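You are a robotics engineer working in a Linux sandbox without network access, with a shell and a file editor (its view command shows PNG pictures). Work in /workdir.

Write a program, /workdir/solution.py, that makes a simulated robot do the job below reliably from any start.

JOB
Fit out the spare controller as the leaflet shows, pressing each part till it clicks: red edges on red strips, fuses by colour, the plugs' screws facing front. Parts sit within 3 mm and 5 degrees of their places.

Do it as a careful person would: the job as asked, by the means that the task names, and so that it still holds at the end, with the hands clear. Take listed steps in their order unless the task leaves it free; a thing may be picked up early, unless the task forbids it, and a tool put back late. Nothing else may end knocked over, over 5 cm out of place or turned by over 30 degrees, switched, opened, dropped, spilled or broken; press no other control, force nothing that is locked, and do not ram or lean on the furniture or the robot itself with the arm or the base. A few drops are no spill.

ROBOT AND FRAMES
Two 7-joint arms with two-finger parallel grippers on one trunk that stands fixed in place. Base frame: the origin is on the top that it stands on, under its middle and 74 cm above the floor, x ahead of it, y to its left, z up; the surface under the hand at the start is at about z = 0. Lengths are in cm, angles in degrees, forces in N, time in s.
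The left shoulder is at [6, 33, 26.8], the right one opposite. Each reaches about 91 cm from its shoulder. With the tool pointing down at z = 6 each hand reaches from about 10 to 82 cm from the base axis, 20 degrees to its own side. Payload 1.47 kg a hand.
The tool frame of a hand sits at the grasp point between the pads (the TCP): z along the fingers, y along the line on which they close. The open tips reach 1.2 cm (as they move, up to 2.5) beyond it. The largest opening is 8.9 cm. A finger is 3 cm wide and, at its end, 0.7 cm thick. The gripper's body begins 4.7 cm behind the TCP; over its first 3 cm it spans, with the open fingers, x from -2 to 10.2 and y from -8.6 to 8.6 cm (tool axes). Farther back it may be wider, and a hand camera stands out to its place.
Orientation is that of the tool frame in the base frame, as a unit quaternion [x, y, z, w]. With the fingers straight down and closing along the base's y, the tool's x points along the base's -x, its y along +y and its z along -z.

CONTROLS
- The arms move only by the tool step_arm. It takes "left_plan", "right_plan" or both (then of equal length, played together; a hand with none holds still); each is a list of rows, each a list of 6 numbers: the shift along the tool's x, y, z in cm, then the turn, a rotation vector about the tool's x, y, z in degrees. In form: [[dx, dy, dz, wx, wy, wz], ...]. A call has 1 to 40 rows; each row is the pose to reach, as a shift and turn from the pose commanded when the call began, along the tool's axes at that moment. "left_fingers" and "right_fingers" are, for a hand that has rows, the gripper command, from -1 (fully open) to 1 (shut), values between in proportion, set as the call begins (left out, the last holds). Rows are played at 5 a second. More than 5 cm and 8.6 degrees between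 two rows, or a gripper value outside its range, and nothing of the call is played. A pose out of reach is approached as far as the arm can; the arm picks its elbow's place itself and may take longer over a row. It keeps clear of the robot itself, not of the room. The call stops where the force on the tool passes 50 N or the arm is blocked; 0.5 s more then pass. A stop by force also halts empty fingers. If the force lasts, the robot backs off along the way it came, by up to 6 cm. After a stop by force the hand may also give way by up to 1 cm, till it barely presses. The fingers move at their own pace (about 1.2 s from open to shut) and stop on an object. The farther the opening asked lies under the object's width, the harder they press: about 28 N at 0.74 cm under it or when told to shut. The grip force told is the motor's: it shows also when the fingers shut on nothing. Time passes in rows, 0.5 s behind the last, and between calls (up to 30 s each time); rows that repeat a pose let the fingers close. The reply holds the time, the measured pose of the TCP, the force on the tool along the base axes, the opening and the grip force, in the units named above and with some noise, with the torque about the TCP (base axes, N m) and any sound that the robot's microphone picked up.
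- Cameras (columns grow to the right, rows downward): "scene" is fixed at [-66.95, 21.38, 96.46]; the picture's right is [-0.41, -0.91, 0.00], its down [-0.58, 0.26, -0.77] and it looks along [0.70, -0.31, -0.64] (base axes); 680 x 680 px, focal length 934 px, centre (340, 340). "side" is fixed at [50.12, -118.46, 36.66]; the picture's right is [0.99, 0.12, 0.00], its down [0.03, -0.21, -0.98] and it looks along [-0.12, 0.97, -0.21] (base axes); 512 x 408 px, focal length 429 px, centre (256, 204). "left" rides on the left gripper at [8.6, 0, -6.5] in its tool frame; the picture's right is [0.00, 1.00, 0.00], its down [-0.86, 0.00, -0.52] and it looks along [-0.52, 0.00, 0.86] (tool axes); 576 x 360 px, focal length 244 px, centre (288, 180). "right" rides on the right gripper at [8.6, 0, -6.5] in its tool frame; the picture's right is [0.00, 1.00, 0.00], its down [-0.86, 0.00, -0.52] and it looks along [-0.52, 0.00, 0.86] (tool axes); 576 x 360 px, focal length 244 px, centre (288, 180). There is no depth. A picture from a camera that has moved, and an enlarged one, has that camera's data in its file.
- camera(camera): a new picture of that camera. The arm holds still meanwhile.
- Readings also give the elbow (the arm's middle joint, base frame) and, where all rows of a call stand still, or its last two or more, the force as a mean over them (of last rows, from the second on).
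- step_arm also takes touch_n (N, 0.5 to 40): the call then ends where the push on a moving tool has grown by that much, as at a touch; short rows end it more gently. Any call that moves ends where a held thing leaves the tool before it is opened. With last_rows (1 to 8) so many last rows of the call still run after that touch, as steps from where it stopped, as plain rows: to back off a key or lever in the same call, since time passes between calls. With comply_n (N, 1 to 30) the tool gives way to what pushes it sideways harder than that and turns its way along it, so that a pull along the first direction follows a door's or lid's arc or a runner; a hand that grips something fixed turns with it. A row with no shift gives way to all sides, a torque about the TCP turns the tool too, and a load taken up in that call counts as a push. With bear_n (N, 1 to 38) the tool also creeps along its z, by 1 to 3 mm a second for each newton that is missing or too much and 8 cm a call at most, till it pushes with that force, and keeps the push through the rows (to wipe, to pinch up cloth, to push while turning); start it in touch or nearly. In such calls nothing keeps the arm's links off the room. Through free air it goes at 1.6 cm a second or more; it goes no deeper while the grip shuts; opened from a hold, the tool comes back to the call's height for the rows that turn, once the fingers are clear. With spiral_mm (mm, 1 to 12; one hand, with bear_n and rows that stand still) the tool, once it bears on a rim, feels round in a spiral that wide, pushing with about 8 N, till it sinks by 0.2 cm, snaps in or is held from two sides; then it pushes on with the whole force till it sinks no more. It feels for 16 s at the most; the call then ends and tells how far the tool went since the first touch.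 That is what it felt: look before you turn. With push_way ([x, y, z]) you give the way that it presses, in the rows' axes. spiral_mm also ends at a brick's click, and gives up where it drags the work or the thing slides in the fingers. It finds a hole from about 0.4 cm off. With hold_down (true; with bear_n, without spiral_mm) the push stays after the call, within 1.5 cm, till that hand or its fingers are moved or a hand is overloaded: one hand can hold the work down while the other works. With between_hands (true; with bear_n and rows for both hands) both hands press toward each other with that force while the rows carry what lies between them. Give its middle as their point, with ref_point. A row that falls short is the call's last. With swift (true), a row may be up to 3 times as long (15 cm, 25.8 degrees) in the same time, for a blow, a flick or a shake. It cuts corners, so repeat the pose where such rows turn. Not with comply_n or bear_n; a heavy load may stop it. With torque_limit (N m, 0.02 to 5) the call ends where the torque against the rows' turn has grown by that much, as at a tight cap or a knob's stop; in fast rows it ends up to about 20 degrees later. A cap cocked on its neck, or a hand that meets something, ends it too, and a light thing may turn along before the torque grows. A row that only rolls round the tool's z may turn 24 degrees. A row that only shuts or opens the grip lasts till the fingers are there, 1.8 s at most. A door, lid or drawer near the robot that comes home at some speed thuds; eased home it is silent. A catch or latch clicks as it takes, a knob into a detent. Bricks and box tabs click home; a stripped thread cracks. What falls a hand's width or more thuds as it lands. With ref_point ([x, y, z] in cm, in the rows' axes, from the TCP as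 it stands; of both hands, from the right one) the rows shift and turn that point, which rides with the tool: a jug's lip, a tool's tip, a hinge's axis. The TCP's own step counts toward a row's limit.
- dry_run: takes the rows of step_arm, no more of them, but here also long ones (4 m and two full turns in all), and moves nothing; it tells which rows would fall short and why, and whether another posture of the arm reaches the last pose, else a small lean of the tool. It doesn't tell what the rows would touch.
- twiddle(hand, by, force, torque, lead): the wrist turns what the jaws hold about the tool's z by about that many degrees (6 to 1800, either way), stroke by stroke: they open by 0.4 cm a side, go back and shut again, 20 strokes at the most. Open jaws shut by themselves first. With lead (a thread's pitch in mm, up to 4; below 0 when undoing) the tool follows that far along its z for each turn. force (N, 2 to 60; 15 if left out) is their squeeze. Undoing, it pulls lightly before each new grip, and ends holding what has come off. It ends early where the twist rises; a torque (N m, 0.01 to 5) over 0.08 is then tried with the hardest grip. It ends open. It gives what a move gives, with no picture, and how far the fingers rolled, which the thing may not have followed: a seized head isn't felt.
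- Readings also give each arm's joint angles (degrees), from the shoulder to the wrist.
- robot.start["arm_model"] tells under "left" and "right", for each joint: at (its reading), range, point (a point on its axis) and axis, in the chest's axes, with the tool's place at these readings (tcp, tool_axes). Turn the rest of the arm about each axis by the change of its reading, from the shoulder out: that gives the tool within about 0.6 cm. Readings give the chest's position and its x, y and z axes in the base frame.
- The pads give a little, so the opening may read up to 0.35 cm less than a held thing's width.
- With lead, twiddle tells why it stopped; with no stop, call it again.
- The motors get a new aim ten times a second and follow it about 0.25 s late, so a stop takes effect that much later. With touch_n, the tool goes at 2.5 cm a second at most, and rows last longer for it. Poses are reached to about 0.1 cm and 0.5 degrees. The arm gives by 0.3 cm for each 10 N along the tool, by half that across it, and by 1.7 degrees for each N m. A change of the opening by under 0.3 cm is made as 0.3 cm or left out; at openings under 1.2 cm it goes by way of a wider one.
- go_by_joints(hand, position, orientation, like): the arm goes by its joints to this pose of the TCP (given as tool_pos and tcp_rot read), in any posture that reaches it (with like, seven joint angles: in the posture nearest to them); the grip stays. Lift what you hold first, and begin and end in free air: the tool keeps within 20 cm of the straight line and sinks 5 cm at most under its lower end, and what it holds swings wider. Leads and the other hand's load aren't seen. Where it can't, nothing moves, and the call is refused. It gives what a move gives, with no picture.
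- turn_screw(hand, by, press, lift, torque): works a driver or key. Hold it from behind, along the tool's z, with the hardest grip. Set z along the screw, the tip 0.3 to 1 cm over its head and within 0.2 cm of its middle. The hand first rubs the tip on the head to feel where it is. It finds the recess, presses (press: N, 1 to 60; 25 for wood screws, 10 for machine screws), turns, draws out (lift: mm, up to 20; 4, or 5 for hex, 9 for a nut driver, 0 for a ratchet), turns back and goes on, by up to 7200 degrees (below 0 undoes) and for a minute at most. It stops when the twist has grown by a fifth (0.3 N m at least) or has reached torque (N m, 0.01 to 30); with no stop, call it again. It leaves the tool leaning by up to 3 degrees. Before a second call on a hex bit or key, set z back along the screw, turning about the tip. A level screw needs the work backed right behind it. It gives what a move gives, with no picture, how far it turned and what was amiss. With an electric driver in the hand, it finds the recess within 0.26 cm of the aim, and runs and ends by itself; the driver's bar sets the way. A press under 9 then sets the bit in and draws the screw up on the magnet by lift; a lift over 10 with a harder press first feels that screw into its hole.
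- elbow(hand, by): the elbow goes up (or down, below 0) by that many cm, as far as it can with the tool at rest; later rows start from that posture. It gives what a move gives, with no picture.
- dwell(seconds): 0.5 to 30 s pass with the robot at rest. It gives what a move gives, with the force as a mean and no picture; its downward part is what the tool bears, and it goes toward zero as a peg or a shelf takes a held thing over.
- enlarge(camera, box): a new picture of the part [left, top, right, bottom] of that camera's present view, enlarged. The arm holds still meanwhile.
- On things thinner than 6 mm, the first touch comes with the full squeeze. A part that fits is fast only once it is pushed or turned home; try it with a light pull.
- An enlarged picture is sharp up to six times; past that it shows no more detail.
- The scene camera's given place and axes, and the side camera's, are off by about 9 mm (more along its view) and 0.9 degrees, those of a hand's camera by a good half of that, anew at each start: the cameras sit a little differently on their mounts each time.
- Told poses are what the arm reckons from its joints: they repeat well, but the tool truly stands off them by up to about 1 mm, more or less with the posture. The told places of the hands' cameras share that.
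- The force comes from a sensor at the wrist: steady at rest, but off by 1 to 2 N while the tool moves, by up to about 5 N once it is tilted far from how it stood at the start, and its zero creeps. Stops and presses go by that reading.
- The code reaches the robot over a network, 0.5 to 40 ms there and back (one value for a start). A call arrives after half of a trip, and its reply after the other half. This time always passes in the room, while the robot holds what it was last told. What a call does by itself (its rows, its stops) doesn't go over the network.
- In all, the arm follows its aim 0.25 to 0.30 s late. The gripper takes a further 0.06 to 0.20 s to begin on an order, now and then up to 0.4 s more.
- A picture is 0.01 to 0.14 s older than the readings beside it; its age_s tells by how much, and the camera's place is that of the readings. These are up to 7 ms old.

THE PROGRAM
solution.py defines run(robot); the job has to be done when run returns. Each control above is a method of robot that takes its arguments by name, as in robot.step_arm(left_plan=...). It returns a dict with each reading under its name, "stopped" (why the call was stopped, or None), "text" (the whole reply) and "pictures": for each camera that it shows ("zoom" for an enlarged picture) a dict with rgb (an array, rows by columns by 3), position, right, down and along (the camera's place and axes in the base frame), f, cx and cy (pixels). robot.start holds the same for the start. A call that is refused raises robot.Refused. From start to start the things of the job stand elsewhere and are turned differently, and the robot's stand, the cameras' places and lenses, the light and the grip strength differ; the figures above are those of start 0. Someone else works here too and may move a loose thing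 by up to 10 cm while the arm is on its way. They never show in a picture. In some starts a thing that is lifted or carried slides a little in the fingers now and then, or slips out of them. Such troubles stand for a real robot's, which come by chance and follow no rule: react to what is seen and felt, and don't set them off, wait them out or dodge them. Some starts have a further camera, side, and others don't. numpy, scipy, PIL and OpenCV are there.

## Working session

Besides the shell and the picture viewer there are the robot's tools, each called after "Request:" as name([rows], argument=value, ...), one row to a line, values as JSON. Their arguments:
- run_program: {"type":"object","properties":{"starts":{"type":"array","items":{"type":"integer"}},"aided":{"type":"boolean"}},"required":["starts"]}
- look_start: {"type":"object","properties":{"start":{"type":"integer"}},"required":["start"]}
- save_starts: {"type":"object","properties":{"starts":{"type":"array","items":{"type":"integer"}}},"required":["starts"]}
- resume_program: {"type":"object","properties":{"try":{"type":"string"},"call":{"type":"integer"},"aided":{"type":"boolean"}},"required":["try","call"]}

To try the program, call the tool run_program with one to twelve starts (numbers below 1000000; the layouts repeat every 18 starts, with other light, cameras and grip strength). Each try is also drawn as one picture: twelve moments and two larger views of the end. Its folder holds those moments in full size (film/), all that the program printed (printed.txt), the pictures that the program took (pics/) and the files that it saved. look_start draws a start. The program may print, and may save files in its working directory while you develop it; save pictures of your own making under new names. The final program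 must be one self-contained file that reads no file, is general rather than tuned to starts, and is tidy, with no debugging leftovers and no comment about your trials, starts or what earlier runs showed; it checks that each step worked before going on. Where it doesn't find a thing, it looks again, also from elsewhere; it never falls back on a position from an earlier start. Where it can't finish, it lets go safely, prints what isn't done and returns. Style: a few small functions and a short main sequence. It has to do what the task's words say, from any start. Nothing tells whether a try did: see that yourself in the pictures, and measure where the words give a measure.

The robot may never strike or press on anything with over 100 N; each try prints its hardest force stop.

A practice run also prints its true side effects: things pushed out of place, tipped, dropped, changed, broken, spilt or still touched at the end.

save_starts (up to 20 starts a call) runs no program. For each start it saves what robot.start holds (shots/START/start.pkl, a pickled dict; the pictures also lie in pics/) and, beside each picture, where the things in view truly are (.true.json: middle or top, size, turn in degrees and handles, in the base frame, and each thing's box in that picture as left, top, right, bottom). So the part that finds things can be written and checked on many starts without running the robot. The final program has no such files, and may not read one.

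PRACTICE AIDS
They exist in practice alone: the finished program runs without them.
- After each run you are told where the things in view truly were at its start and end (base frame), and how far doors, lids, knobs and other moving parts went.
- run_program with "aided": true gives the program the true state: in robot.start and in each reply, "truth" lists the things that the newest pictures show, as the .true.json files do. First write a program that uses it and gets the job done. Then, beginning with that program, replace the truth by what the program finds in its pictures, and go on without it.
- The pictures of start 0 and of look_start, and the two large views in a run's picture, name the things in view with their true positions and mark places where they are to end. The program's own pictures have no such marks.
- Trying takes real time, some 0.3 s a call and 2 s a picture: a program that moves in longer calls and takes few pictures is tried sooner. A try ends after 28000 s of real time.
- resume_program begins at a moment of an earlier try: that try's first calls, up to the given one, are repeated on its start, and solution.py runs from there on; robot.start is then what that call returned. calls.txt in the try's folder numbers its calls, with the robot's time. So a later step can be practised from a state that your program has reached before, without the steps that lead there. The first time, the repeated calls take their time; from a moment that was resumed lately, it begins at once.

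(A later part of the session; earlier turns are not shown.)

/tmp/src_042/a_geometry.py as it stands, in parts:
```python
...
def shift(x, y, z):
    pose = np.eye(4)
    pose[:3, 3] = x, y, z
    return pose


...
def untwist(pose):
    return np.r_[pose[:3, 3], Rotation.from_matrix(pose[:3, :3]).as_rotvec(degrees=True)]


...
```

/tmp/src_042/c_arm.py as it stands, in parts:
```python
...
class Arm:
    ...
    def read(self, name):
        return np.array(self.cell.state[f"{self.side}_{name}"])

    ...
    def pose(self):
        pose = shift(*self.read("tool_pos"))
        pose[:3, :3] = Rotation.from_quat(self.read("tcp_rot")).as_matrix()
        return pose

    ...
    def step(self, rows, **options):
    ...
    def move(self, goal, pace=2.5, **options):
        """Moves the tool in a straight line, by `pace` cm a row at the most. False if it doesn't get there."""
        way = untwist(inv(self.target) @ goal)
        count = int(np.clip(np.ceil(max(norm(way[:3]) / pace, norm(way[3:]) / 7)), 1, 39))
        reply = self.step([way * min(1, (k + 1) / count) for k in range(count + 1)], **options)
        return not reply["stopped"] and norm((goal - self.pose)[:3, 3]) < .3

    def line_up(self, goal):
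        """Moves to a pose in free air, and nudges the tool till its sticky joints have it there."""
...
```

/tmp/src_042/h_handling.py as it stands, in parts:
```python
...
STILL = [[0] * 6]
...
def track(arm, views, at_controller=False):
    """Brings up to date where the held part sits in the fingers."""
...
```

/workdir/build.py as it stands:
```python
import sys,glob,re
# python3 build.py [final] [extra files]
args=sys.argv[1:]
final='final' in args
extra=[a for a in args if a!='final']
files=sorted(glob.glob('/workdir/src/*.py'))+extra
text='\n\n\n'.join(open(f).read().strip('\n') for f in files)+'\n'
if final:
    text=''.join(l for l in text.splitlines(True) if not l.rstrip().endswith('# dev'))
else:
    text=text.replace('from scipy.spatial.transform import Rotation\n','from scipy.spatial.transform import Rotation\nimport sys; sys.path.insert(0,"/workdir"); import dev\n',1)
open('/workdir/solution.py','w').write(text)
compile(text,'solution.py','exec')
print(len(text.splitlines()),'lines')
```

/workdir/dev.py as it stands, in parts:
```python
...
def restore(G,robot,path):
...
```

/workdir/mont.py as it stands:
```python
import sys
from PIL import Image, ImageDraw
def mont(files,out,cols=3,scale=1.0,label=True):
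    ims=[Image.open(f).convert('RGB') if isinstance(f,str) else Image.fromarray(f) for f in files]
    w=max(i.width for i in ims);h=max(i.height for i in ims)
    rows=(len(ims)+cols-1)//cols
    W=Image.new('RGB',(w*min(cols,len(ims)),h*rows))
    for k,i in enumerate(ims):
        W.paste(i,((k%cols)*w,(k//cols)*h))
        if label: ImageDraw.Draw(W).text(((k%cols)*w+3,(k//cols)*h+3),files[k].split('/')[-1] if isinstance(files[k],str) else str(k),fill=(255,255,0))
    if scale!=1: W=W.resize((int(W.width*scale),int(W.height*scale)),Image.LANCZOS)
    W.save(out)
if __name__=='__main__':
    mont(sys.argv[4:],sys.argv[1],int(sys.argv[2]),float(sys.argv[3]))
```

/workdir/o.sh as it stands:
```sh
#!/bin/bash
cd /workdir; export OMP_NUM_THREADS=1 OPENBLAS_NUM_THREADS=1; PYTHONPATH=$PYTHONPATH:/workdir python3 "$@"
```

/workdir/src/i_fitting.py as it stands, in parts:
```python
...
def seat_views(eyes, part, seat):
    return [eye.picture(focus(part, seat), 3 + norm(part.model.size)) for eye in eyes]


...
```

```bash
cd /workdir && for s in 46 47 48 49 50 51 52 53; do echo "#### $s"; sed -n '/===== processor/,/===== relay/p' runs/045_start$s/dbg.txt | grep -v -e '  guess' -e '\[o[0-9]' -e '^track' -e '^facing' | cut -c1-200 | sed -n '/^lined/,$p' | head -70; done
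```

```text
#### 46
lined [-0.   -0.    0.8  -0.14 -0.21  0.2 ] rim 0.59 seat [-5.4  -4.    1.46]
  bear 5 {} [-5.31 -4.    2.02] [-0.4  1.   5.7] t=753
  bear 15 {} [-5.35 -4.01  1.96] [-0.9  2.8 16.3] t=755
   ~ step_arm #495 t=771.4 ['the left tool went since the first touch: [0.01, 0.02, -0.02]']
  bear 11 {'spiral_mm': 2} [-5.38 -4.01  1.94] [-2.2  2.6  8.1] t=771
  bear 15 {} [-5.37 -4.01  1.91] [-1.   0.3 13.6] t=773
  bear 2 {} [-5.43 -4.    1.97] [ 1.5 -1.9  2. ] t=775
seated [-0.51  0.01  0.35  0.16  9.75  0.47] proud 0.77 False
  bear 15 {} [-6.08 -3.58  5.51] [ 4.6  1.3 10.6] t=788
   ~ step_arm #507 t=789.0 ['stopped in row 3 (left hand): the held thing left the tool; the commanded pose is now the measured o']
  bear 22 {} [-6.   -3.61  5.71] [-0.2 -0.7  0.7] t=789
  bear 28 {} [-6.16 -3.6   5.63] [-0.1  2.1 28. ] t=791
  bear 33 {} [-6.37 -3.6   5.51] [-0.1  3.8 36. ] t=793
  bear 38 {} [-5.32 -3.56  4.73] [-3.5  0.1 43. ] t=796
   ~ step_arm #511 t=797.0 ['stopped in row 4 (left hand): the held thing left the tool; the commanded pose is now the measured o']
  bear 2 {} [-5.61 -3.6   5.21] [ 0.3 -1.7  0.9] t=797
seated [-0.17 -0.    0.31  0.1   8.91  0.  ] proud 0.70 False
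  bear 15 {} [-5.87 -4.01  5.7 ] [ 0.1  2.8 15.1] t=812
  bear 22 {} [-6.36 -4.02  5.52] [ 0.2  1.8 21.4] t=815
  bear 28 {} [-6.35 -4.02  5.51] [ 0.2 -1.2 25.4] t=817
  bear 33 {} [-6.35 -4.02  5.44] [-0.5  0.6 33.2] t=819
   ~ step_arm #527 t=820.6 ['stopped in row 4 (left hand): the held thing left the tool; the commanded pose is now the measured o']
  bear 38 {} [-5.54 -4.01  5.05] [-1.3 -0.4  3.9] t=821
  bear 2 {} [-5.5  -4.06  5.26] [ 0.  -1.5  3.1] t=823
seated [-0.18 -0.    0.31  0.12  8.87  0.53] proud 0.70 False
  bear 15 {} [-5.97 -3.94  5.65] [ 0.   3.6 15.7] t=838
  bear 22 {} [-6.38 -3.97  5.51] [ 0.9  2.6 20.3] t=841
  bear 28 {} [-6.4  -3.97  5.49] [ 0.2  0.1 27.4] t=843
   ~ step_arm #543 t=845.2 ['stopped in row 7 (left hand): the held thing left the tool; the commanded pose is now the measured o']
  bear 33 {} [-5.52 -3.94  5.13] [-0.7 -1.4  1.7] t=845
  bear 38 {} [-5.28 -3.9   4.84] [-2.   2.7 41.3] t=848
   ~ step_arm #545 t=849.3 ['stopped in row 6 (left hand): the held thing left the tool; the commanded pose is now the measured o']
  bear 2 {} [-5.52 -3.96  5.41] [0.  0.  1.5] t=849
seated [-0.24  0.01  0.25  0.14 11.47  0.32] proud 0.74 False
FITTED processor board False t=852
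TROUBLE processor board the processor board didn't click t=852
ways ['0.7 l top 1.4', '2.1 r top 1.4', '3.0 l top 1.4', '4.1 r top 1.4']
hover left [-0.25  0.13 -0.04  0.53 -0.18 -0.52] share 0.39 tilt 11
grasp 5.07 5.05 27.4 [ 0.2 -0.2  0.4]
watch True hidden 0.12 own 0.00 bearing -30
lined [ 0.01  0.02  0.78  0.07  0.04 -0.25] rim 0.59 seat [-5.4  -4.    1.46]
  bear 5 {} [-5.32 -3.99  2.08] [0.1 0.3 4.2] t=895
  bear 15 {} [-5.35 -4.    2.01] [-0.1  0.9 14.3] t=897
   ~ step_arm #583 t=913.7 ['the left tool went since the first touch: [0.0, 0.02, 0.0]']
  bear 11 {'spiral_mm': 2} [-5.38 -4.01  2.01] [3.  2.7 8. ] t=914
  bear 15 {} [-5.37 -4.    1.96] [-0.2  1.2 14. ] t=916
lined [-0.02  0.01  0.76  0.04  0.38 -0.13] rim 0.59 seat [-5.4  -4.    1.46]
  bear 5 {} [-5.33 -4.01  2.04] [-0.4  0.   4.4] t=928
  bear 15 {} [-5.32 -4.01  1.97] [-0.5  0.7 14.3] t=930
   ~ step_arm #595 t=937.6 ['the left tool went since the first touch: [0.02, -0.04, 0.04]', 'stopped in row 7 (left hand): it sank and bears again, or is held from two sides; the commanded pose']
  bear 11 {'spiral_mm': 3} [-5.33 -4.01  2.01] [-0.7  0.9  2. ] t=938
  bear 15 {} [-5.34 -4.02  1.93] [-1.1  2.2 16.3] t=940
lined [-0.07  0.03  0.79  0.29  0.14  0.07] rim 0.59 seat [-5.4  -4.    1.46]
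  bear 5 {} [-5.31 -4.    2.04] [-1.   0.8  5.9] t=956
  bear 15 {} [-5.34 -3.99  1.96] [-0.3 -1.1 13.1] t=958
   ~ step_arm #611 t=964.3 ['the left tool went since the first touch: [0.05, -0.02, 0.01]', 'stopped in row 7 (left hand): it sank and bears again, or is held from two sides; the commanded pose']
  bear 11 {'spiral_mm': 4} [-5.36 -3.99  1.97] [-1.2  0.7  2. ] t=964
  bear 15 {} [-5.35 -3.99  1.95] [-0.8  1.1 14.4] t=966
TROUBLE processor board the processor board doesn't go into its socket t=967
put down [21.  6.  0.] 0 47
strays [] []
inspect right [21.   6.2  1. ] processor board quality 0.89 t=996 False
ways ['2.5 l top 1.4', '2.6 r top 1.4', '2.7 l top 1.4', '5.1 r top 1.4']
hover left [ 0.09 -0.01 -0.   -0.45  0.    0.01] share 0.75 tilt 0
grasp 5.07 5.05 27.4 [-0.1  0.   0.1]
watch True hidden 0.10 own 0.00 bearing 150
lined [-0.02  0.01  0.82 -0.26  0.02 -0.15] rim 0.59 seat [-5.4  -4.    1.46]
  bear 5 {} [-5.33 -3.97  2.04] [-0.2 -0.5  3.4] t=1045
  bear 15 {} [-5.33 -3.97  1.96] [-0.5  1.  14.4] t=1047
   ~ step_arm #665 t=1063.9 ['the left tool went since the first touch: [0.0, 0.03, -0.01]']
#### 47
lined [ 0.01 -0.01  0.8  -0.07  0.02  0.18] rim 0.59 seat [-5.4  -4.    1.46]
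  bear 5 {} [-5.47 -4.    1.98] [1.3 0.1 3.4] t=780
  bear 15 {} [-5.43 -3.99  1.78] [ 1.2 -0.6 13.4] t=782
  bear 2 {} [-5.43 -3.99  1.78] [2.9 2.1 0.5] t=784
seated [-0.02  0.    0.34  0.16  0.22  0.07] proud 0.35 False
  bear 15 {} [-5.8  -4.02  5.42] [ 1.2 -0.4 13. ] t=799
   ~ step_arm #506 t=801.5 ['heard: snap']
  bear 22 {} [-5.78 -4.    5.15] [-0.8 -2.3 23.7] t=802
  bear 22 {} [-5.66 -4.01  5.15] [ 2.  -0.6 21.3] t=804
   ~ step_arm #508 t=805.2 ['stopped in row 4 (right hand): the held thing left the tool; the commanded pose is now the measured ']
  bear 2 {} [-5.42 -4.1   5.28] [ 0.6  0.2 -0.8] t=805
seated [-0.01 -0.    0.01  0.04 -0.18  0.11] proud 0.01 True
FITTED processor board True t=808
===== relay t=807.9 cpu 180
#### 48
lined [-0.02 -0.01  0.77  0.13 -0.1   0.12] rim 0.59 seat [-5.4  -4.    1.46]
  bear 5 {} [-5.32 -4.01  1.98] [-0.4  0.6  4.2] t=669
  bear 15 {} [-5.35 -4.    1.92] [-0.7  2.3 14.7] t=671
   ~ step_arm #442 t=685.9 ['the left tool went since the first touch: [-0.05, 0.03, -0.2]', 'stopped in row 7 (left hand): it sank and bears again, or is held from two sides; the commanded pose']
  bear 11 {'spiral_mm': 2} [-5.37 -4.04  1.72] [-0.6  0.4  0.3] t=686
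  bear 15 {} [-5.36 -4.04  1.69] [-1.5  3.1 16.2] t=688
  bear 2 {} [-5.36 -4.04  1.69] [-0.4 -0.6  3.2] t=690
seated [ 0.02  0.01  0.25 -0.3  -1.56  0.51] proud 0.33 False
   ~ step_arm #456 t=706.4 ['heard: snap']
  bear 15 {} [-5.64 -3.95  5.22] [-0.4 -1.  11.7] t=706
  bear 15 {} [-5.54 -3.96  5.13] [-0.4  1.  16.5] t=709
  bear 2 {} [-5.77 -3.93  5.2 ] [ 0.  -0.1  3. ] t=711
seated [0.02 0.01 0.02 0.47 0.04 0.3 ] proud 0.03 True
FITTED processor board True t=714
===== relay t=713.8 cpu 151
#### 49
lined [-0.02 -0.03  0.79 -0.26 -0.18 -0.11] rim 0.59 seat [-5.4  -4.    1.46]
  bear 5 {} [-5.32 -4.02  2.04] [ 0.4 -0.7  3.4] t=758
  bear 15 {} [-5.35 -4.02  1.95] [-0.5  1.7 15.9] t=760
   ~ step_arm #492 t=776.8 ['the left tool went since the first touch: [0.01, 0.0, 0.0]']
  bear 11 {'spiral_mm': 2} [-5.36 -4.01  1.95] [1.5 1.3 7.3] t=777
  bear 15 {} [-5.36 -4.01  1.93] [ 0.4  1.  13.9] t=779
lined [-0.01  0.02  0.81  0.09 -0.39  0.08] rim 0.59 seat [-5.4  -4.    1.46]
  bear 5 {} [-5.34 -4.    2.06] [-0.3  0.5  5.6] t=793
  bear 15 {} [-5.32 -3.99  1.97] [-0.6  1.7 16.1] t=795
   ~ step_arm #506 t=809.8 ['the left tool went since the first touch: [-0.07, 0.16, -0.02]', 'stopped in row 7 (left hand): it sank and bears again, or is held from two sides; the commanded pose']
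  bear 11 {'spiral_mm': 3} [-5.42 -4.01  1.97] [ 0.5 -0.2  0.6] t=810
  bear 15 {} [-5.36 -3.99  1.83] [-0.1  1.3 15.7] t=812
  bear 2 {} [-5.37 -4.    1.84] [ 1.4 -2.5  1.2] t=814
seated [ 0.02 -0.01  0.51  5.08 -0.57  0.61] proud 0.66 False
  bear 15 {} [-5.61 -3.99  5.56] [-0.1 -0.2 15. ] t=829
  bear 22 {} [-5.58 -4.    5.47] [-0.6  1.1 22.1] t=831
  bear 28 {} [-5.58 -4.02  5.37] [ 0.1  0.4 28.2] t=833
   ~ step_arm #523 t=834.3 ['heard: snap', 'stopped in row 2 (left hand): the force on the tool passed its limit at 50 N (the readings are from ']
   BUMP {'bear_n': 33, 'push_way': [0.0, 0.0, 1.0], 'comply_n': 1} [('left_tool_pos', [24.5, -7.42, 5.27]), ('left_wrist_force', [0.5, 1.1, 2.5]), ('left_joint angles', [56.6, 12.4, 8.6, 134.6, -2.9, 
  bear 33 {} [-5.64 -4.03  5.23] [0.5 1.1 2.5] t=834
  bear 33 {} [-5.18 -4.04  4.92] [ 1.  -5.9 24.4] t=837
   ~ step_arm #525 t=837.9 ['stopped in row 2 (left hand): the held thing left the tool; the commanded pose is now the measured o']
  bear 2 {} [-5.25 -4.08  5.1 ] [0.  1.7 2.6] t=838
seated [ 0.    0.01 -0.01  0.2   0.02  0.01] proud -0.00 True
FITTED processor board True t=841
===== relay t=840.9 cpu 171
#### 50
lined [ 0.01  0.01  0.8  -0.08 -0.07  0.2 ] rim 0.59 seat [-5.4  -4.    1.46]
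  bear 5 {} [-5.44 -4.    1.99] [0.1 0.2 4.5] t=909
  bear 15 {} [-5.46 -4.02  1.9 ] [-2.5 -1.3 16.8] t=911
  bear 2 {} [-5.44 -4.02  1.99] [-2.   2.3  2.7] t=913
seated [-0.04  0.    0.54  0.24 15.11  0.06] proud 1.18 False
  bear 15 {} [-5.46 -4.11  5.36] [-0.2 -1.  11.1] t=927
  bear 22 {} [-5.41 -4.1   5.14] [ 1.4  0.2 18.8] t=929
  bear 28 {} [-5.34 -4.13  5.17] [-0.2  1.  26.1] t=931
   ~ step_arm #572 t=934.1 ['heard: snap']
  bear 33 {} [-5.05 -4.11  4.69] [-2.6 -3.2 38.1] t=934
  bear 33 {} [-5.11 -4.1   4.56] [-4.1  1.9 30.8] t=937
   ~ step_arm #574 t=938.1 ['stopped in row 4 (right hand): the held thing left the tool; the commanded pose is now the measured ']
  bear 2 {} [-4.92 -4.5   4.98] [-1.5  1.   2. ] t=938
seated [-0.02  0.    0.    0.2  -0.19 -0.06] proud 0.01 True
FITTED processor board True t=941
===== relay t=941.0 cpu 230
#### 51
lined [-0.05 -0.03  0.77  0.05  0.1   0.16] rim 0.59 seat [-5.4  -4.    1.46]
  bear 5 {} [-5.4  -3.99  2.  ] [-1.2  0.4  5. ] t=878
  bear 15 {} [-5.36 -3.98  1.84] [ 1.1 -0.2 13.8] t=880
  bear 2 {} [-5.37 -3.97  1.84] [ 0.4 -2.9 -0.5] t=882
seated [ 0.03  0.    0.4   0.39 -0.7   0.16] proud 0.44 False
  bear 15 {} [-5.56 -3.99  5.48] [-0.1 -0.3 16.2] t=898
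  bear 22 {} [-5.54 -3.96  5.4 ] [-1.  -0.1 21.5] t=900
   ~ step_arm #565 t=901.8 ['heard: snap']
  bear 28 {} [-5.59 -3.98  5.14] [ 1.4 -0.7 26.1] t=902
  bear 28 {} [-5.48 -3.99  5.12] [ 1.7 -0.4 28. ] t=904
   ~ step_arm #567 t=905.0 ['stopped in row 4 (left hand): the held thing left the tool; the commanded pose is now the measured o']
  bear 2 {} [-6.06 -4.06  5.27] [-0.5 -0.5  0.8] t=905
seated [-0.    0.   -0.01  0.3  -0.18 -0.05] proud 0.01 True
FITTED processor board True t=908
===== relay t=907.8 cpu 223
#### 52
lined [-0.01 -0.04  0.79 -0.36  0.18 -0.19] rim 0.59 seat [-5.4  -4.    1.46]
  bear 5 {} [-5.44 -4.06  1.98] [ 0.4 -1.6  4.7] t=690
  bear 15 {} [-5.44 -4.04  1.92] [-0.3  0.1 13.9] t=692
  bear 2 {} [-5.38 -4.07  1.96] [-0.1  2.4  1.9] t=694
seated [ 0.01 -0.01  0.57 -0.34 10.01  0.2 ] proud 1.00 False
  bear 15 {} [-5.67 -4.05  5.49] [-2.  -1.5 16.1] t=708
  bear 22 {} [-5.69 -4.05  5.46] [-0.1 -1.5 22. ] t=710
   ~ step_arm #464 t=711.3 ['heard: snap', 'stopped in row 3 (right hand): the force on the tool passed its limit at 77 N (the readings are from']
   BUMP {'bear_n': 28, 'push_way': [-0.0, -0.0, 1.0], 'comply_n': 1} [('left_tool_pos', [35.17, 3.09, 12.65]), ('left_wrist_force', [-0.3, -1.0, 0.0]), ('left_joint angles', [23.1, 9.0, -4.3, 138.7, 6
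  bear 28 {} [-5.58 -4.23  5.29] [-2.2 -1.3  2.6] t=711
  bear 28 {} [-5.9  -4.01  5.06] [ 0.1 -0.9 26.4] t=714
   ~ step_arm #466 t=715.3 ['stopped in row 3 (right hand): the held thing left the tool; the commanded pose is now the measured ']
  bear 2 {} [-5.7  -4.01  5.3 ] [-0.5 -0.4  0.4] t=715
seated [-0.01 -0.01 -0.01  0.05 -0.15  0.12] proud -0.00 True
FITTED processor board True t=718
===== relay t=718.0 cpu 156
#### 53
lined [ 0.09  0.04  0.75 -0.15  0.22  0.16] rim 0.59 seat [-5.4  -4.    1.46]
  bear 5 {} [-5.26 -4.03  2.02] [-0.3  0.1  5.9] t=1094
  bear 15 {} [-5.25 -4.02  1.98] [ 0.4 -0.1 13.1] t=1096
   ~ step_arm #665 t=1112.0 ['the left tool went since the first touch: [0.0, 0.07, -0.23]', 'stopped in row 7 (left hand): it sank and bears again, or is held from two sides; the commanded pose']
  bear 11 {'spiral_mm': 2} [-5.41 -4.    1.77] [0.2 0.4 0.9] t=1112
  bear 15 {} [-5.4  -4.    1.76] [-0.2  1.8 14.6] t=1114
  bear 2 {} [-5.4  -4.    1.76] [ 2.6 -0.7  2.7] t=1116
seated [ 0.01  0.    0.34  0.43  1.25 -0.54] proud 0.41 False
  bear 15 {} [-5.56 -3.97  5.45] [-0.2 -1.7 12.7] t=1129
   ~ step_arm #677 t=1130.8 ['heard: snap']
  bear 22 {} [-5.35 -3.99  4.95] [-0.6  0.3 22.6] t=1131
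  bear 22 {} [-5.3  -3.99  4.95] [ 0.  -1.  21.4] t=1133
  bear 2 {} [-5.62 -4.02  5.27] [1.  0.2 3.6] t=1135
   ~ step_arm #680 t=1135.3 ['stopped in row 1 (left hand): the held thing left the tool; the commanded pose is now the measured o']
seated [-0.01  0.    0.01  0.3  -0.23 -0.3 ] proud 0.02 True
FITTED processor board True t=1136
===== relay t=1136.5 cpu 293
```

```bash
cd /workdir && sed -n '/===== processor/,/===== relay/p' runs/045_start46/dbg.txt | grep -v -e '  guess' -e '\[o[0-9]' -e '^track' -e '^facing' | cut -c1-200 | tail -32; ls runs | tr '\n' ' '; ls exp
```

```text
  bear 28 {} [-5.62 -3.94  5.15] [-1.1 -2.1 27.8] t=1088
  bear 33 {} [-5.56 -3.94  4.91] [ 0.1 -2.  29.2] t=1091
  bear 38 {} [-5.31 -3.9   4.76] [-1.2 -1.5 38.2] t=1093
   ~ step_arm #684 t=1095.3 ['stopped in row 7 (left hand): the force on the tool passed its limit at 50 N (the readings are from ']
   BUMP {'bear_n': 2, 'push_way': [0.0, 0.1, 1.0], 'comply_n': 1} [('left_tool_pos', [24.51, -7.27, 5.5]), ('left_wrist_force', [-0.8, -0.8, 2.8]), ('left_joint angles', [62.4, 14.5, 3.4, 129.4, -3.4,
  bear 2 {} [-5.64 -4.03  5.47] [-0.8 -0.8  2.8] t=1095
FITTED processor board False t=1098
TROUBLE processor board the processor board didn't click t=1098
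strays [[24.4, -7.0, 2.2]] [17.9]
stray [ 24.5  -6.9   1.8   7.9   7.9 -89.9] quality 0.78
ways ['2.2 l top 1.4', '3.1 l top 1.4', '3.1 r top 1.4', '5.2 r top 1.4']
hover left [-0.02  0.16  0.    0.63  0.03 -0.22] share 0.74 tilt 10
grasp 5.13 5.05 27.4 [-0.5 -3.   0.1]
watch True hidden 0.10 own 0.00 bearing 30
lined [ 0.03 -0.    0.77 -0.08 -0.19 -0.2 ] rim 0.59 seat [-5.4  -4.    1.46]
  bear 5 {} [-5.3  -4.03  2.08] [-0.2 -0.1  4.5] t=1190
  bear 15 {} [-5.28 -4.03  2.03] [-0.9  2.7 16.4] t=1192
   ~ step_arm #731 t=1208.3 ['the left tool went since the first touch: [-0.06, 0.17, -0.18]']
  bear 11 {'spiral_mm': 2} [-5.44 -4.    1.83] [-2.6 -6.2  6.2] t=1208
  bear 15 {} [-5.43 -4.    1.82] [-0.2  0.1 15.2] t=1210
  bear 2 {} [-5.43 -4.    1.82] [ 0.7 -2.3  1.8] t=1212
seated [-0.01  0.    0.37  1.48  0.54  0.14] proud 0.43 False
  bear 15 {} [-5.69 -4.06  5.52] [-1.7  0.8 16.2] t=1226
  bear 22 {} [-5.37 -4.06  5.16] [ 0.  -3.1 19.9] t=1228
   ~ step_arm #744 t=1230.9 ['heard: snap']
  bear 28 {} [-5.16 -4.05  4.81] [-0.7 -2.5 25. ] t=1231
  bear 28 {} [-5.12 -4.05  4.83] [-0.8 -1.4 27.8] t=1233
   ~ step_arm #746 t=1234.1 ['stopped in row 4 (left hand): the held thing left the tool; the commanded pose is now the measured o']
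  bear 2 {} [-5.44 -4.09  5.16] [ 0.  -1.4  2.1] t=1234
seated [-0.01  0.01 -0.01  0.36  0.01 -0.34] proud 0.00 True
FITTED processor board True t=1237
===== relay t=1237.0 cpu 299
002_start2 003_start2 004_start2 005_start2 006_start1 007_start1 008_start0 009_start0 010_start0 011_start0 012_start0 013_start0 014_start0 015_start0 016_start0 017_start0 018_start0 019_start0 020_start0 021_start0 022_start0 023_start0 024_start0 024_start10 024_start2 025_start0 026_start0 027_start10 028_start0 029_start0 030_start0 031_start0 032_start0 033_start1 033_start3 033_start4 033_start5 033_start6 033_start7 033_start8 033_start9 034_start0 034_start10 034_start11 034_start12 034_start13 034_start14 034_start15 034_start16 034_start17 034_start2 035_start0 035_start13 035_start15 035_start6 035_start7 035_start8 036_start13 037_start13 038_start19 038_start21 038_start22 038_start23 038_start27 038_start28 038_start29 038_start30 038_start32 038_start34 038_start35 039_start24 039_start25 039_start39 040_start37 040_start38 040_start40 040_start41 040_start42 040_start43 040_start44 040_start45 041_start44 042_start44 043_start44 044_start41 045_start46 045_start47 045_start48 045_start49 045_start50 045_start51 045_start52 045_start53 base.py
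e1.py
e2.py
e3.py
e4.py
e40.py
e41.py
e42.py
e5.py
e6.py
e7.py
e8.py
survey.py
tools.py
```

```bash
cd /workdir && cat > /tmp/pstat.py <<'E'
import glob,re,os
for d in sorted(glob.glob('/workdir/runs/0[2-4]*')):
    f=d+'/dbg.txt'
    if not os.path.exists(f): continue
    t=open(f).read()
    m=re.search(r'===== processor.*?(?====== relay|\Z)',t,re.S)
    if not m: continue
    out=[]
    for l in m.group(0).splitlines():
        b=re.match(r'  bear (\d+) (\{.*?\}) \[(.*?)\]',l)
        if b:
            v=[float(x) for x in b.group(3).split()]
            out.append('%s%s:%.2f'%(b.group(1),'s' if 'spiral' in b.group(2) else '',v[2]))
        elif l.startswith('seated'):
            v=[float(x) for x in re.search(r'\[(.*?)\]',l).group(1).split()]
            out.append('<x%.2f z%.2f rx%.0f ry%.0f>'%(v[0],v[2],v[3],v[4]))
        elif 'snap' in l and '~' in l: out.append('SNAP'+(' '+re.search(r'at (\d+) N',l).group(1)+'N' if 'limit at' in l else ''))
        elif 'left the tool' in l: out.append('LEFT')
        elif l.startswith('TROUBLE'): out.append('TROUBLE')
        elif l.startswith('grasp') or l.startswith('take'): out.append('|g'+l.split()[1])
    print(os.path.basename(d),' '.join(out)[:420])
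E
python3 /tmp/pstat.py
```

```text
032_start0 |g5.08 5:2.01 15:1.81 SNAP 20:1.40 20:1.39 2:1.40
035_start0 |g5.08 5:2.00 15:1.90 SNAP 20:1.46 20:1.44 2:1.44
035_start13 |g5.08 5:2.04 15:1.91 20:1.72 SNAP 24:1.34 24:1.33 2:1.34
035_start15 |g2.83 5:2.01 15:1.90 20:1.77 24:1.72 2:1.77 15:5.53 25:5.48 SNAP 32:5.20 32:5.19
035_start6 |g2.83 |g5.07 5:2.05 15:1.96 11s:1.84 15:1.82 20:1.80 24:1.64 2:1.65 15:5.42 25:5.38 SNAP 32:5.11 32:5.10
035_start7 |g2.85 5:1.98 15:1.84 20:1.73 SNAP 24:1.49 24:1.47 2:1.48
035_start8 |g5.08 5:2.01 15:1.85 SNAP 20:1.44 20:1.43 2:1.43
038_start19 |g5.08 5:2.01 15:1.93 11s:1.94 15:1.84 20:1.71 24:1.19 2:1.22 <x-0.04 z0.40 rx0 ry11> TROUBLE |g5.08 5:2.03 15:1.87 20:1.36 24:1.09 2:1.13 TROUBLE TROUBLE TROUBLE TROUBLE TROUBLE
038_start21 |g5.08 5:2.04 15:1.98 11s:1.88 15:1.84 20:1.72 24:1.32 2:1.35 <x-0.03 z0.28 rx-0 ry8> 15:5.41 22:5.40 SNAP 28:5.09 28:5.09 2:5.12 <x0.02 z0.00 rx0 ry0>
038_start22 |g5.07 5:1.96 SNAP 15:1.56 15:1.47 15:1.46 2:1.46 <x0.01 z0.01 rx-1 ry-0>
038_start23 |g5.08 5:2.06 15:1.95 11s:1.93 15:1.91 20:1.76 24:1.30 2:1.33 <x-0.04 z0.44 rx1 ry12> TROUBLE |g5.08 5:2.03 15:1.93 11s:1.93 15:1.91 20:1.89 24:1.62 2:1.62 <x0.00 z0.37 rx-1 ry5> 15:5.46 22:5.34 28:5.23 SNAP 33:4.91 33:4.89 2:5.21 <x0.02 z0.00 rx0 ry-0>
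038_start27 |g5.08 5:2.02 15:1.89 20:1.76 24:1.25 2:1.27 <x-0.04 z0.30 rx0 ry8> 15:5.34 22:5.24 SNAP 28:4.91 28:4.89 2:4.87 <x0.02 z0.01 rx0 ry-0>
038_start28 |g5.08 5:1.97 15:1.76 SNAP 20:1.45 20:1.44 2:1.44 <x0.01 z0.01 rx-0 ry0>
038_start29 |g5.08 5:2.01 15:1.72 SNAP 20:1.45 20:1.45 2:1.47 <x-0.01 z0.04 rx-0 ry1>
038_start30 |g5.08 5:2.00 15:1.79 SNAP 20:1.46 20:1.45 2:1.45 <x0.02 z0.02 rx-1 ry-0>
038_start32 |g5.08 5:2.06 15:1.86 SNAP 20:1.54 20:1.53 2:1.53 <x-0.01 z0.03 rx-1 ry1>
038_start34 |g5.08 5:2.03 15:1.94 11s:1.80 15:1.79 20:1.69 SNAP 24:1.36 24:1.35 2:1.36 <x-0.01 z0.02 rx-1 ry0>
038_start35 |g5.08 |g5.08 5:2.04 15:1.90 20:1.37 24:1.22 2:1.24 <x-0.06 z0.39 rx0 ry11> TROUBLE |g5.08 5:2.01 15:1.94 11s:1.79 15:1.78 20:1.66 24:1.22 2:1.25 <x-0.05 z0.36 rx0 ry10> TROUBLE |g5.08 5:2.08 15:2.01 11s:1.97 15:1.92 20:1.80 24:1.35 2:1.40 <x-0.04 z0.39 rx3 ry9> TROUBLE |g5.08 5:2.02 15:1.97 11s:1.94 15:1.92 5:2.02 15:1.95 11s:1.93 15:1.91 20:1.83 24:1.68 2:1.68 <x0.00 z0.34 rx1 ry3> 15:5.39 22:5.30 SNAP 28:4.94 28:4
039_start24 |g2.84 |g5.08 TROUBLE TROUBLE TROUBLE TROUBLE TROUBLE TROUBLE TROUBLE TROUBLE
039_start39 |g5.08 TROUBLE |g2.88 TROUBLE |g2.84 |g5.08 5:2.02 15:1.81 2:1.81 <x0.02 z0.32 rx0 ry-1> 15:5.31 SNAP 22:4.84 22:4.84 2:4.86 <x0.02 z0.02 rx1 ry0>
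040_start37 |g5.08 5:2.03 15:1.94 11s:1.92 15:1.90 2:1.96 <x0.01 z0.49 rx1 ry6> 15:5.45 22:5.32 SNAP 28:4.89 28:4.88 2:5.18 <x0.01 z-0.00 rx0 ry-0>
040_start38 |g5.08 5:2.05 15:1.96 11s:1.80 15:1.77 2:1.77 <x0.02 z0.29 rx0 ry-1> 15:5.33 22:5.22 SNAP 28:4.84 28:4.83 2:4.87 <x0.01 z0.00 rx0 ry0>
040_start40 |g5.08 5:2.01 15:1.82 2:1.82 <x-0.01 z0.25 rx-1 ry1> SNAP 15:5.07 15:5.05 2:5.17 <x0.01 z0.01 rx-1 ry-0>
040_start41 |g5.08 5:2.01 15:1.91 2:1.91 <x-0.05 z0.46 rx0 ry13> 15:5.36 22:5.24 28:5.20 33:5.17 38:5.15 2:5.41 <x-0.07 z0.27 rx-0 ry8> 15:5.30 22:5.22 28:5.19 33:5.18 38:5.17 2:5.41 <x-0.05 z0.26 rx-0 ry7> 15:5.27 22:5.18 SNAP 28:4.89 28:4.87 2:5.20 <x0.01 z-0.00 rx0 ry-0>
040_start42 |g2.83 |g5.08 5:2.04 15:1.95 11s:1.79 15:1.78 2:1.79 <x0.01 z0.37 rx1 ry-2> 15:5.48 22:5.35 28:5.25 SNAP 33:4.94 33:4.93 2:4.93 <x0.02 z0.01 rx1 ry0>
040_start43 |g2.88 5:2.05 15:1.98 11s:1.82 15:1.82 2:1.83 <x-0.01 z0.36 rx0 ry1> 15:5.45 22:5.40 SNAP 28:5.11 28:5.10 2:5.19 <x0.01 z0.00 rx-0 ry-0>
040_start44 |g5.08 5:2.05 15:2.03 11s:1.91 15:1.90 2:1.94 <x-0.10 z0.72 rx-0 ry21> TROUBLE |g5.08 5:2.01 15:1.97 11s:1.96 15:1.93 5:2.06 15:1.98 11s:2.00 15:1.94 5:2.04 15:1.94 11s:1.99 15:1.95 TROUBLE |g5.08 5:2.00 15:1.86 2:1.94 <x-0.08 z0.71 rx-0 ry20> TROUBLE |g5.12 5:2.04 15:2.00 11s:1.88 15:1.77 2:1.77 <x-0.02 z0.35 rx1 ry0> 15:5.28 22:5.24 28:5.11 SNAP 33:4.81 33:4.80 2:4.78 <x0.02 z0.01 rx0 ry0>
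040_start45 |g5.07 5:2.02 15:1.81 2:1.81 <x0.03 z0.35 rx0 ry-1> 15:5.34 SNAP 22:4.97 22:4.96 2:4.88 <x0.03 z0.00 rx0 ry-0>
045_start46 |g5.07 5:2.02 15:1.96 11s:1.94 15:1.91 2:1.97 <x-0.51 z0.35 rx0 ry10> 15:5.51 LEFT 22:5.71 28:5.63 33:5.51 38:4.73 LEFT 2:5.21 <x-0.17 z0.31 rx0 ry9> 15:5.70 22:5.52 28:5.51 33:5.44 LEFT 38:5.05 2:5.26 <x-0.18 z0.31 rx0 ry9> 15:5.65 22:5.51 28:5.49 LEFT 33:5.13 38:4.84 LEFT 2:5.41 <x-0.24 z0.25 rx0 ry11> TROUBLE |g5.07 5:2.08 15:2.01 11s:2.01 15:1.96 5:2.04 15:1.97 11s:2.01 15:1.93 5:2.04 15:1.96 11s:1.97 15:1.95 TRO
045_start47 |g5.08 5:1.98 15:1.78 2:1.78 <x-0.02 z0.34 rx0 ry0> 15:5.42 SNAP 22:5.15 22:5.15 LEFT 2:5.28 <x-0.01 z0.01 rx0 ry-0>
045_start48 |g5.08 5:1.98 15:1.92 11s:1.72 15:1.69 2:1.69 <x0.02 z0.25 rx-0 ry-2> SNAP 15:5.22 15:5.13 2:5.20 <x0.02 z0.02 rx0 ry0>
045_start49 |g5.07 5:2.04 15:1.95 11s:1.95 15:1.93 5:2.06 15:1.97 11s:1.97 15:1.83 2:1.84 <x0.02 z0.51 rx5 ry-1> 15:5.56 22:5.47 28:5.37 SNAP 50N 33:5.23 33:4.92 LEFT 2:5.10 <x0.00 z-0.01 rx0 ry0>
045_start50 |g5.08 5:1.99 15:1.90 2:1.99 <x-0.04 z0.54 rx0 ry15> 15:5.36 22:5.14 28:5.17 SNAP 33:4.69 33:4.56 LEFT 2:4.98 <x-0.02 z0.00 rx0 ry-0>
045_start51 |g5.08 5:2.00 15:1.84 2:1.84 <x0.03 z0.40 rx0 ry-1> 15:5.48 22:5.40 SNAP 28:5.14 28:5.12 LEFT 2:5.27 <x-0.00 z-0.01 rx0 ry-0>
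045_start52 |g5.08 5:1.98 15:1.92 2:1.96 <x0.01 z0.57 rx-0 ry10> 15:5.49 22:5.46 SNAP 77N 28:5.29 28:5.06 LEFT 2:5.30 <x-0.01 z-0.01 rx0 ry-0>
045_start53 |g5.07 |g5.07 5:2.02 15:1.98 11s:1.77 15:1.76 2:1.76 <x0.01 z0.34 rx0 ry1> 15:5.45 SNAP 22:4.95 22:4.95 2:5.27 LEFT <x-0.01 z0.01 rx0 ry-0>
```

```bash
cd /workdir && cat > /tmp/drift.py <<'E'
import glob,re,os,numpy as np
np.set_printoptions(precision=2,suppress=True,linewidth=200)
def vec(s): return np.array([float(x) for x in s.split()])
rows=[]
for d in sorted(glob.glob('/workdir/runs/04[05]*')+glob.glob('/workdir/runs/038*')):
    L=open(d+'/dbg.txt').read().splitlines()
    board=None;side=None;part=None
    for i,l in enumerate(L):
        if l.startswith('board'): board=vec(re.search(r'\[(.*?)\]',l).group(1))
        if l.startswith('====='): part=l[6:l.index(' t=')]
        if l.startswith('hover'): side=l.split()[1]
        if l.startswith('take'): side='left' if side=='right' else 'right'
        if l.startswith('lined'):
            a,seat=[vec(x) for x in re.findall(r'\[(.*?)\]',l)]
            b=[m for m in L[i+1:i+8] if m.startswith('  bear')]
            if len(b)<2: continue
            p5=vec(re.findall(r'\[(.*?)\]',b[0])[0]);f5=vec(re.findall(r'\[(.*?)\]',b[0])[1]);p15=vec(re.findall(r'\[(.*?)\]',b[1])[0])
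            if not(part.startswith('step') or part.startswith('proc') or 'plug' in part): continue
            th=np.radians(board[5]);R=np.array([[np.cos(th),-np.sin(th)],[np.sin(th),np.cos(th)]])
            w=board[:2]+R@seat[:2];base=np.array([6,33 if side=='left' else -33])
            r=(w-base);dist=np.linalg.norm(r);r/=dist;t=np.array([-r[1],r[0]])
            l0=R@a[:2];e5=R@(p5-seat)[:2];e15=R@(p15-seat)[:2]
            spiral=any('spiral' in m for m in b[2:3])
            rows.append((side=='right',dist,l0@r,l0@t,e5@r,e5@t,e15@r,e15@t,spiral,part.startswith('proc'),np.linalg.norm(e5),f5[:2]@r,f5[:2]@t))
R=np.array(rows,float)
print(len(R))
for s in (0,1):
    M=R[R[:,0]==s];print('side',s,len(M),'mean',M[:,1:8].mean(0),'sd',M[:,1:8].std(0),'spiral',M[:,8].mean(), 'drift',(M[:,4:6]-M[:,2:4]).mean(0),(M[:,4:6]-M[:,2:4]).std(0),'f',M[:,11:].mean(0))
for lo,hi in((0,35),(35,42),(42,50),(50,80)):
    M=R[(R[:,1]>lo)&(R[:,1]<=hi)];print(lo,hi,len(M),(M[:,4:6]-M[:,2:4]).mean(0),(M[:,4:6]-M[:,2:4]).std(0),M[:,8].mean())
for lo,hi in((0,.03),(.03,.05),(.05,.07),(.07,.09),(.09,1)):
    M=R[(R[:,10]>lo)&(R[:,10]<=hi)];print('err',lo,hi,len(M),'spiral %.2f'%M[:,8].mean(), 'proc',M[M[:,9]==1][:,8].round())
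E
python3 /tmp/drift.py
```

```text
257
side 0 132 mean [50.64 -0.   -0.    0.02 -0.    0.03 -0.  ] sd [6.44 0.04 0.03 0.04 0.04 0.04 0.03] spiral 0.3106060606060606 drift [0.02 0.  ] [0.04 0.04] f [-0.87  0.07]
side 1 125 mean [32.31 -0.   -0.    0.03 -0.    0.03  0.  ] sd [3.61 0.03 0.03 0.03 0.03 0.03 0.03] spiral 0.272 drift [0.04 0.  ] [0.03 0.03] f [-0.58  0.13]
0 35 110 [0.04 0.  ] [0.03 0.03] 0.2909090909090909
35 42 21 [ 0.02 -0.  ] [0.03 0.04] 0.09523809523809523
42 50 53 [ 0.03 -0.01] [0.04 0.04] 0.49056603773584906
50 80 73 [0.02 0.01] [0.04 0.04] 0.2054794520547945
err 0 0.03 60 spiral 0.22 proc [0. 1. 1. 0.]
err 0.03 0.05 76 spiral 0.14 proc [1. 1. 1. 0.]
err 0.05 0.07 57 spiral 0.30 proc [0. 0. 0. 1. 1. 1. 0. 1. 0. 1.]
err 0.07 0.09 42 spiral 0.50 proc [1. 0. 0. 0. 0. 1. 1. 0. 0. 1. 1. 1. 1. 1. 0.]
err 0.09 1 19 spiral 0.68 proc [1. 1. 1. 1. 1. 0. 1. 1. 1. 1. 1.]
```

```bash
cd /workdir && cat exp/e42.py ck.py; ls runs/045_start46/*.pkl; ./o.sh ck.py 045_start46 2>&1 | tail -30; sed -n '728,735p' runs/045_start46/calls.txt | cut -c1-300; cat off.py
```

```text
def run(robot):
    cell = dev.restore(globals(), robot, '040_start41/ck05')
    part = cell.parts[5]; cell.clicked=False
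    seat = cell.board @ part.seats[0]
    for a in cell.arms: a.target=a.pose
    arm = min(cell.arms,key=lambda a:norm((a.pose-seat)[:3,3]))
    try: drive_home(arm,[arm,arm.other],part,seat)
    except Trouble as t: print(t)
import pickle,glob,sys
for f in sorted(glob.glob('/workdir/runs/%s/ck*.pkl'%sys.argv[1])):
    d=pickle.load(open(f,'rb'));print(f.split('/')[-1][:-4],d.get('ncalls'),'t=%.0f'%d['time'],end='; ')
runs/045_start46/ck00.pkl
runs/045_start46/ck00hover.pkl
runs/045_start46/ck01.pkl
runs/045_start46/ck01hover.pkl
runs/045_start46/ck02.pkl
runs/045_start46/ck02hover.pkl
runs/045_start46/ck03.pkl
runs/045_start46/ck03hover.pkl
runs/045_start46/ck04.pkl
runs/045_start46/ck04hover.pkl
runs/045_start46/ck05.pkl
runs/045_start46/ck05hover.pkl
runs/045_start46/ck06.pkl
runs/045_start46/ck06hover.pkl
runs/045_start46/ck07.pkl
runs/045_start46/ck07hover.pkl
runs/045_start46/ck08.pkl
runs/045_start46/ck08hover.pkl
runs/045_start46/ck09.pkl
runs/045_start46/ck09hover.pkl
runs/045_start46/ck10.pkl
runs/045_start46/ck10hover.pkl
runs/045_start46/ck11.pkl
runs/045_start46/ck11hover.pkl
runs/045_start46/ck12.pkl
runs/045_start46/ck12hover.pkl
runs/045_start46/ck13.pkl
runs/045_start46/ck13hover.pkl
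runs/045_start46/views.pkl
ck00 100 t=109; ck00hover 153 t=184; ck01 167 t=222; ck01hover 218 t=301; ck02 228 t=317; ck02hover 304 t=451; ck03 315 t=468; ck03hover 371 t=554; ck04 381 t=570; ck04hover 431 t=651; ck05 446 t=673; ck05hover 726 t=1182; ck06 750 t=1237; ck06hover 809 t=1327; ck07 838 t=1370; ck07hover 911 t=1477; ck08 922 t=1494; ck08hover 977 t=1574; ck09 994 t=1611; ck09hover 1040 t=1762; ck10 1055 t=1783; ck10hover 1100 t=1877; ck11 1115 t=1900; ck11hover 1160 t=1978; ck12 1184 t=2016; ck12hover 1220 t=2072; ck13 1247 t=2116; ck13hover 1321 t=2226; 728 1187.6 s step_arm
729 1189.6 s step_arm
730 1191.5 s step_arm
731 1208.3 s step_arm
732 1210.2 s step_arm
733 1212.2 s step_arm
734 1213.4 s step_arm
735 1215.0 s step_arm
# offline helpers: load the built pieces and saved views
import glob,pickle,sys,types,numpy as np,cv2
sys.path.insert(0,'/workdir')
import dev
from mont import mont
exec('\n\n'.join(open(f).read() for f in sorted(glob.glob('/workdir/src/*.py'))),globals())
def load(path,start=None,tag=None):
    d=pickle.load(open(path if path.endswith('pkl') else path+'/views.pkl','rb'))
    s=int(path.split('start')[-1].split('/')[0])%18
    st=pickle.load(open(f'/workdir/shots/{s}/start.pkl','rb'))
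    cell=Cell(types.SimpleNamespace(start=st))
    out=[]
    for r in d['views']:
        if tag and r['tag']!=tag: continue
        arm=cell.arms[r['side']=='right'];arm.mount=r['mount']
        cell.state[arm.side+'_tool_pos']=r['tool'][:3,3];cell.state[arm.side+'_tcp_rot']=Rotation.from_matrix(r['tool'][:3,:3]).as_quat()
        cell.state[arm.side+'_opening']=r['opening']
        for k,q in r['joints'].items(): cell.state[k+'_joint angles']=q
        t=r['told']
        v=View(dict(rgb=r['rgb'],f=r['f'],cx=r['centre'][0]+.5,cy=r['centre'][1]+.5,position=t[:3,3],right=t[:3,0],down=t[:3,1],along=t[:3,2]),arm)
        v.rec=r;out.append(v)
    return cell,out,d
def draw(v,m,T,others=(),im=None,col=(255,0,255),sp=3,world=True):
    im=v.rgb.copy() if im is None else im
    if world: T=inv(v.pose)@T;others=[(a,inv(v.pose)@b) for a,b in others]
    for p in outline(v,m,T,others,sp)[1]: im[int(round(p[1])),int(round(p[0]))]=col
    return im
def world(path='010_start0'):
    d=pickle.load(open(f'/workdir/runs/{path}/setup.pkl','rb'))
    st=dict(d['start']);cell=Cell(types.SimpleNamespace(start=st))
    cell.board=d['board'];cell.tall+=[(Model(m),p) for m,p in d['walls'][1:]]
    return cell
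def back(path):
    cell=dev.restore(globals(),types.SimpleNamespace(start={}),path)
    recs=pickle.load(open('/workdir/runs/'+path.split('/')[0]+'/views.pkl','rb'))['views']
    return cell,recs
def view_of(cell,r):
    arm=cell.arms[r['side']=='right']
    cell.state[arm.side+'_tool_pos']=r['tool'][:3,3];cell.state[arm.side+'_tcp_rot']=Rotation.from_matrix(r['tool'][:3,:3]).as_quat()
    cell.state[arm.side+'_opening']=r['opening']
    for k,q in r['joints'].items(): cell.state[k+'_joint angles']=q
    t=r['told']
    return View(dict(rgb=r['rgb'],f=r['f'],cx=r['centre'][0]+.5,cy=r['centre'][1]+.5,position=t[:3,3],right=t[:3,0],down=t[:3,1],along=t[:3,2]),arm)
dev.P=print
```

```bash
cd /workdir && cat > exp/e46.py <<'E'
def run(robot):
    cell = dev.restore(globals(), robot, '045_start46/ck05hover')
    arm = next(a for a in cell.arms if a.part); part = arm.part
    seat = cell.board @ part.seats[0]; rim = shift(0,0,part.depth) @ seat
    eyes=[arm,arm.other]
    rng=np.random.default_rng(1)
    def where(): return untwist(inv(seat) @ arm.pose @ arm.held)
    def b(f,**o):
        arm.step(STILL * 7, bear_n=f, push_way=(-arm.pose[2, :3]).tolist(), **o or dict(comply_n=1)); return where()
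    offs=[(x,0) for x in np.arange(-.24,.2,.03)]+[(-.03,y) for y in np.arange(-.15,.16,.03)]+[tuple(rng.uniform(-1,1,2)*[.15,.08]) for _ in range(14)]
    for dx,dy in offs:
        arm.line_up(shift(0,0,.2) @ rim @ shift(dx,dy,0) @ inv(arm.held))
        l=where(); p5=b(5); p15=b(15); p2=b(2)
        dev.P('RES aim %.2f %.2f'%(dx,dy),'lined',l[:2].round(2),'5N',p5[:3].round(2),'15N',p15[:3].round(2),'2N',p2[:3].round(2),'rot',p15[3:].round(1),'torque',arm.read('wrist_torque'))
        if cell.clicked: break
        arm.move(shift(0,0,.45) @ rim @ inv(arm.held),pace=.3)
        if p2[2]<.45: track(arm, seat_views(eyes, part, seat), at_controller=True)
E
python3 build.py exp/e46.py
```

```text
1712 lines
```

Request:
resume_program(try="045_start46", call=726)

```text
start 46: the program crashed; ended at 1202 s after 1 calls; force stops 2, the hardest at 69 N; side effects: none; picture: runs/046_start46/film.png
truly, at the start (base frame, cm): stepper driver middle [35.1, 7.1, 0.7], turned 3.0 degrees; stepper driver middle [41.8, -16.3, 0.7], turned 178.0 degrees; stepper driver middle [9.7, -0.4, 0.7], turned 94.0 degrees; stepper driver middle [39.8, -9.9, 0.7], turned 107.0 degrees; processor board middle [44.4, 14.9, 0.7], turned 11.0 degrees; relay middle [44.5, 0.6, 0.9], turned 172.0 degrees; red fuse middle [37.6, -38.9, 0.2], turned -26.0 degrees; yellow fuse middle [20.9, -27.0, 0.2], turned -6.0 degrees; small terminal plug middle [37.1, -31.7, 1.1], turned -61.0 degrees; medium terminal plug middle [30.7, -28.0, 0.7], turned -46.0 degrees; large terminal plug middle [43.0, -27.7, 0.7], turned -135.0 degrees; fan bridge middle [47.9, -42.7, 2.2], turned 180.0 degrees; fan middle [14.9, -39.2, 0.8], turned 29.0 degrees; controller leaflet middle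 [61.4, -5.8, 13.3], turned -87.0 degrees; fuse holder middle [30.5, -44.5, 0.6], turned -90.0 degrees
truly, at the end (base frame, cm): stepper driver middle [29.3, -18.6, 2.6], turned -90.0 degrees; stepper driver middle [29.3, -15.8, 2.7], turned -90.0 degrees; stepper driver middle [29.3, -10.2, 2.6], turned -90.0 degrees; stepper driver middle [29.3, -13.0, 2.6], turned -90.0 degrees; stepper driver middle [29.3, -7.4, 2.6], turned -90.0 degrees; processor board middle [21.0, 5.9, 0.7], turned -60.0 degrees; relay middle [44.5, 0.6, 0.9], turned 172.0 degrees; red fuse middle [37.6, -38.9, 0.2], turned -26.0 degrees; yellow fuse middle [20.9, -27.0, 0.2], turned -6.0 degrees; small terminal plug middle [37.1, -31.7, 1.1], turned -61.0 degrees; medium terminal plug middle [30.7, -28.0, 0.7], turned -46.0 degrees; large terminal plug middle [43.0, -27.7, 0.7], turned -135.0 degrees; fan bridge middle [47.9, -42.7, 2.2], turned 180.0 degrees; fan middle [14.9, -39.2, 0.8], turned 29.0 degrees; controller leaflet middle [61.4, -5.8, 13.3], turned -87.0 degrees; fuse holder middle [30.5, -44.5, 0.6], turned -90.0 degrees
Traceback (most recent call last):
  File "solution.py", line 1707, in run
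    arm.line_up(shift(0,0,.2) @ rim @ shift(dx,dy,0) @ inv(arm.held))
    ~~~~~~~~~~~^^^^^^^^^^^^^^^^^^^^^^^^^^^^^^^^^^^^^^^^^^^^^^^^^^^^^^
  File "solution.py", line 534, in line_up
    self.move(goal)
    ~~~~~~~~~^^^^^^
  File "solution.py", line 529, in move
    reply = self.step([way * min(1, (k + 1) / count) for k in range(count + 1)], **options)
  File "solution.py", line 522, in step
    self.cell.check_hold(reply)
    ~~~~~~~~~~~~~~~~~~~~^^^^^^^
  File "solution.py", line 878, in check_hold
    raise Trouble(f"the {part.name} slipped out of the fingers")
<run_path>.Trouble: the processor board slipped out of the fingers
```

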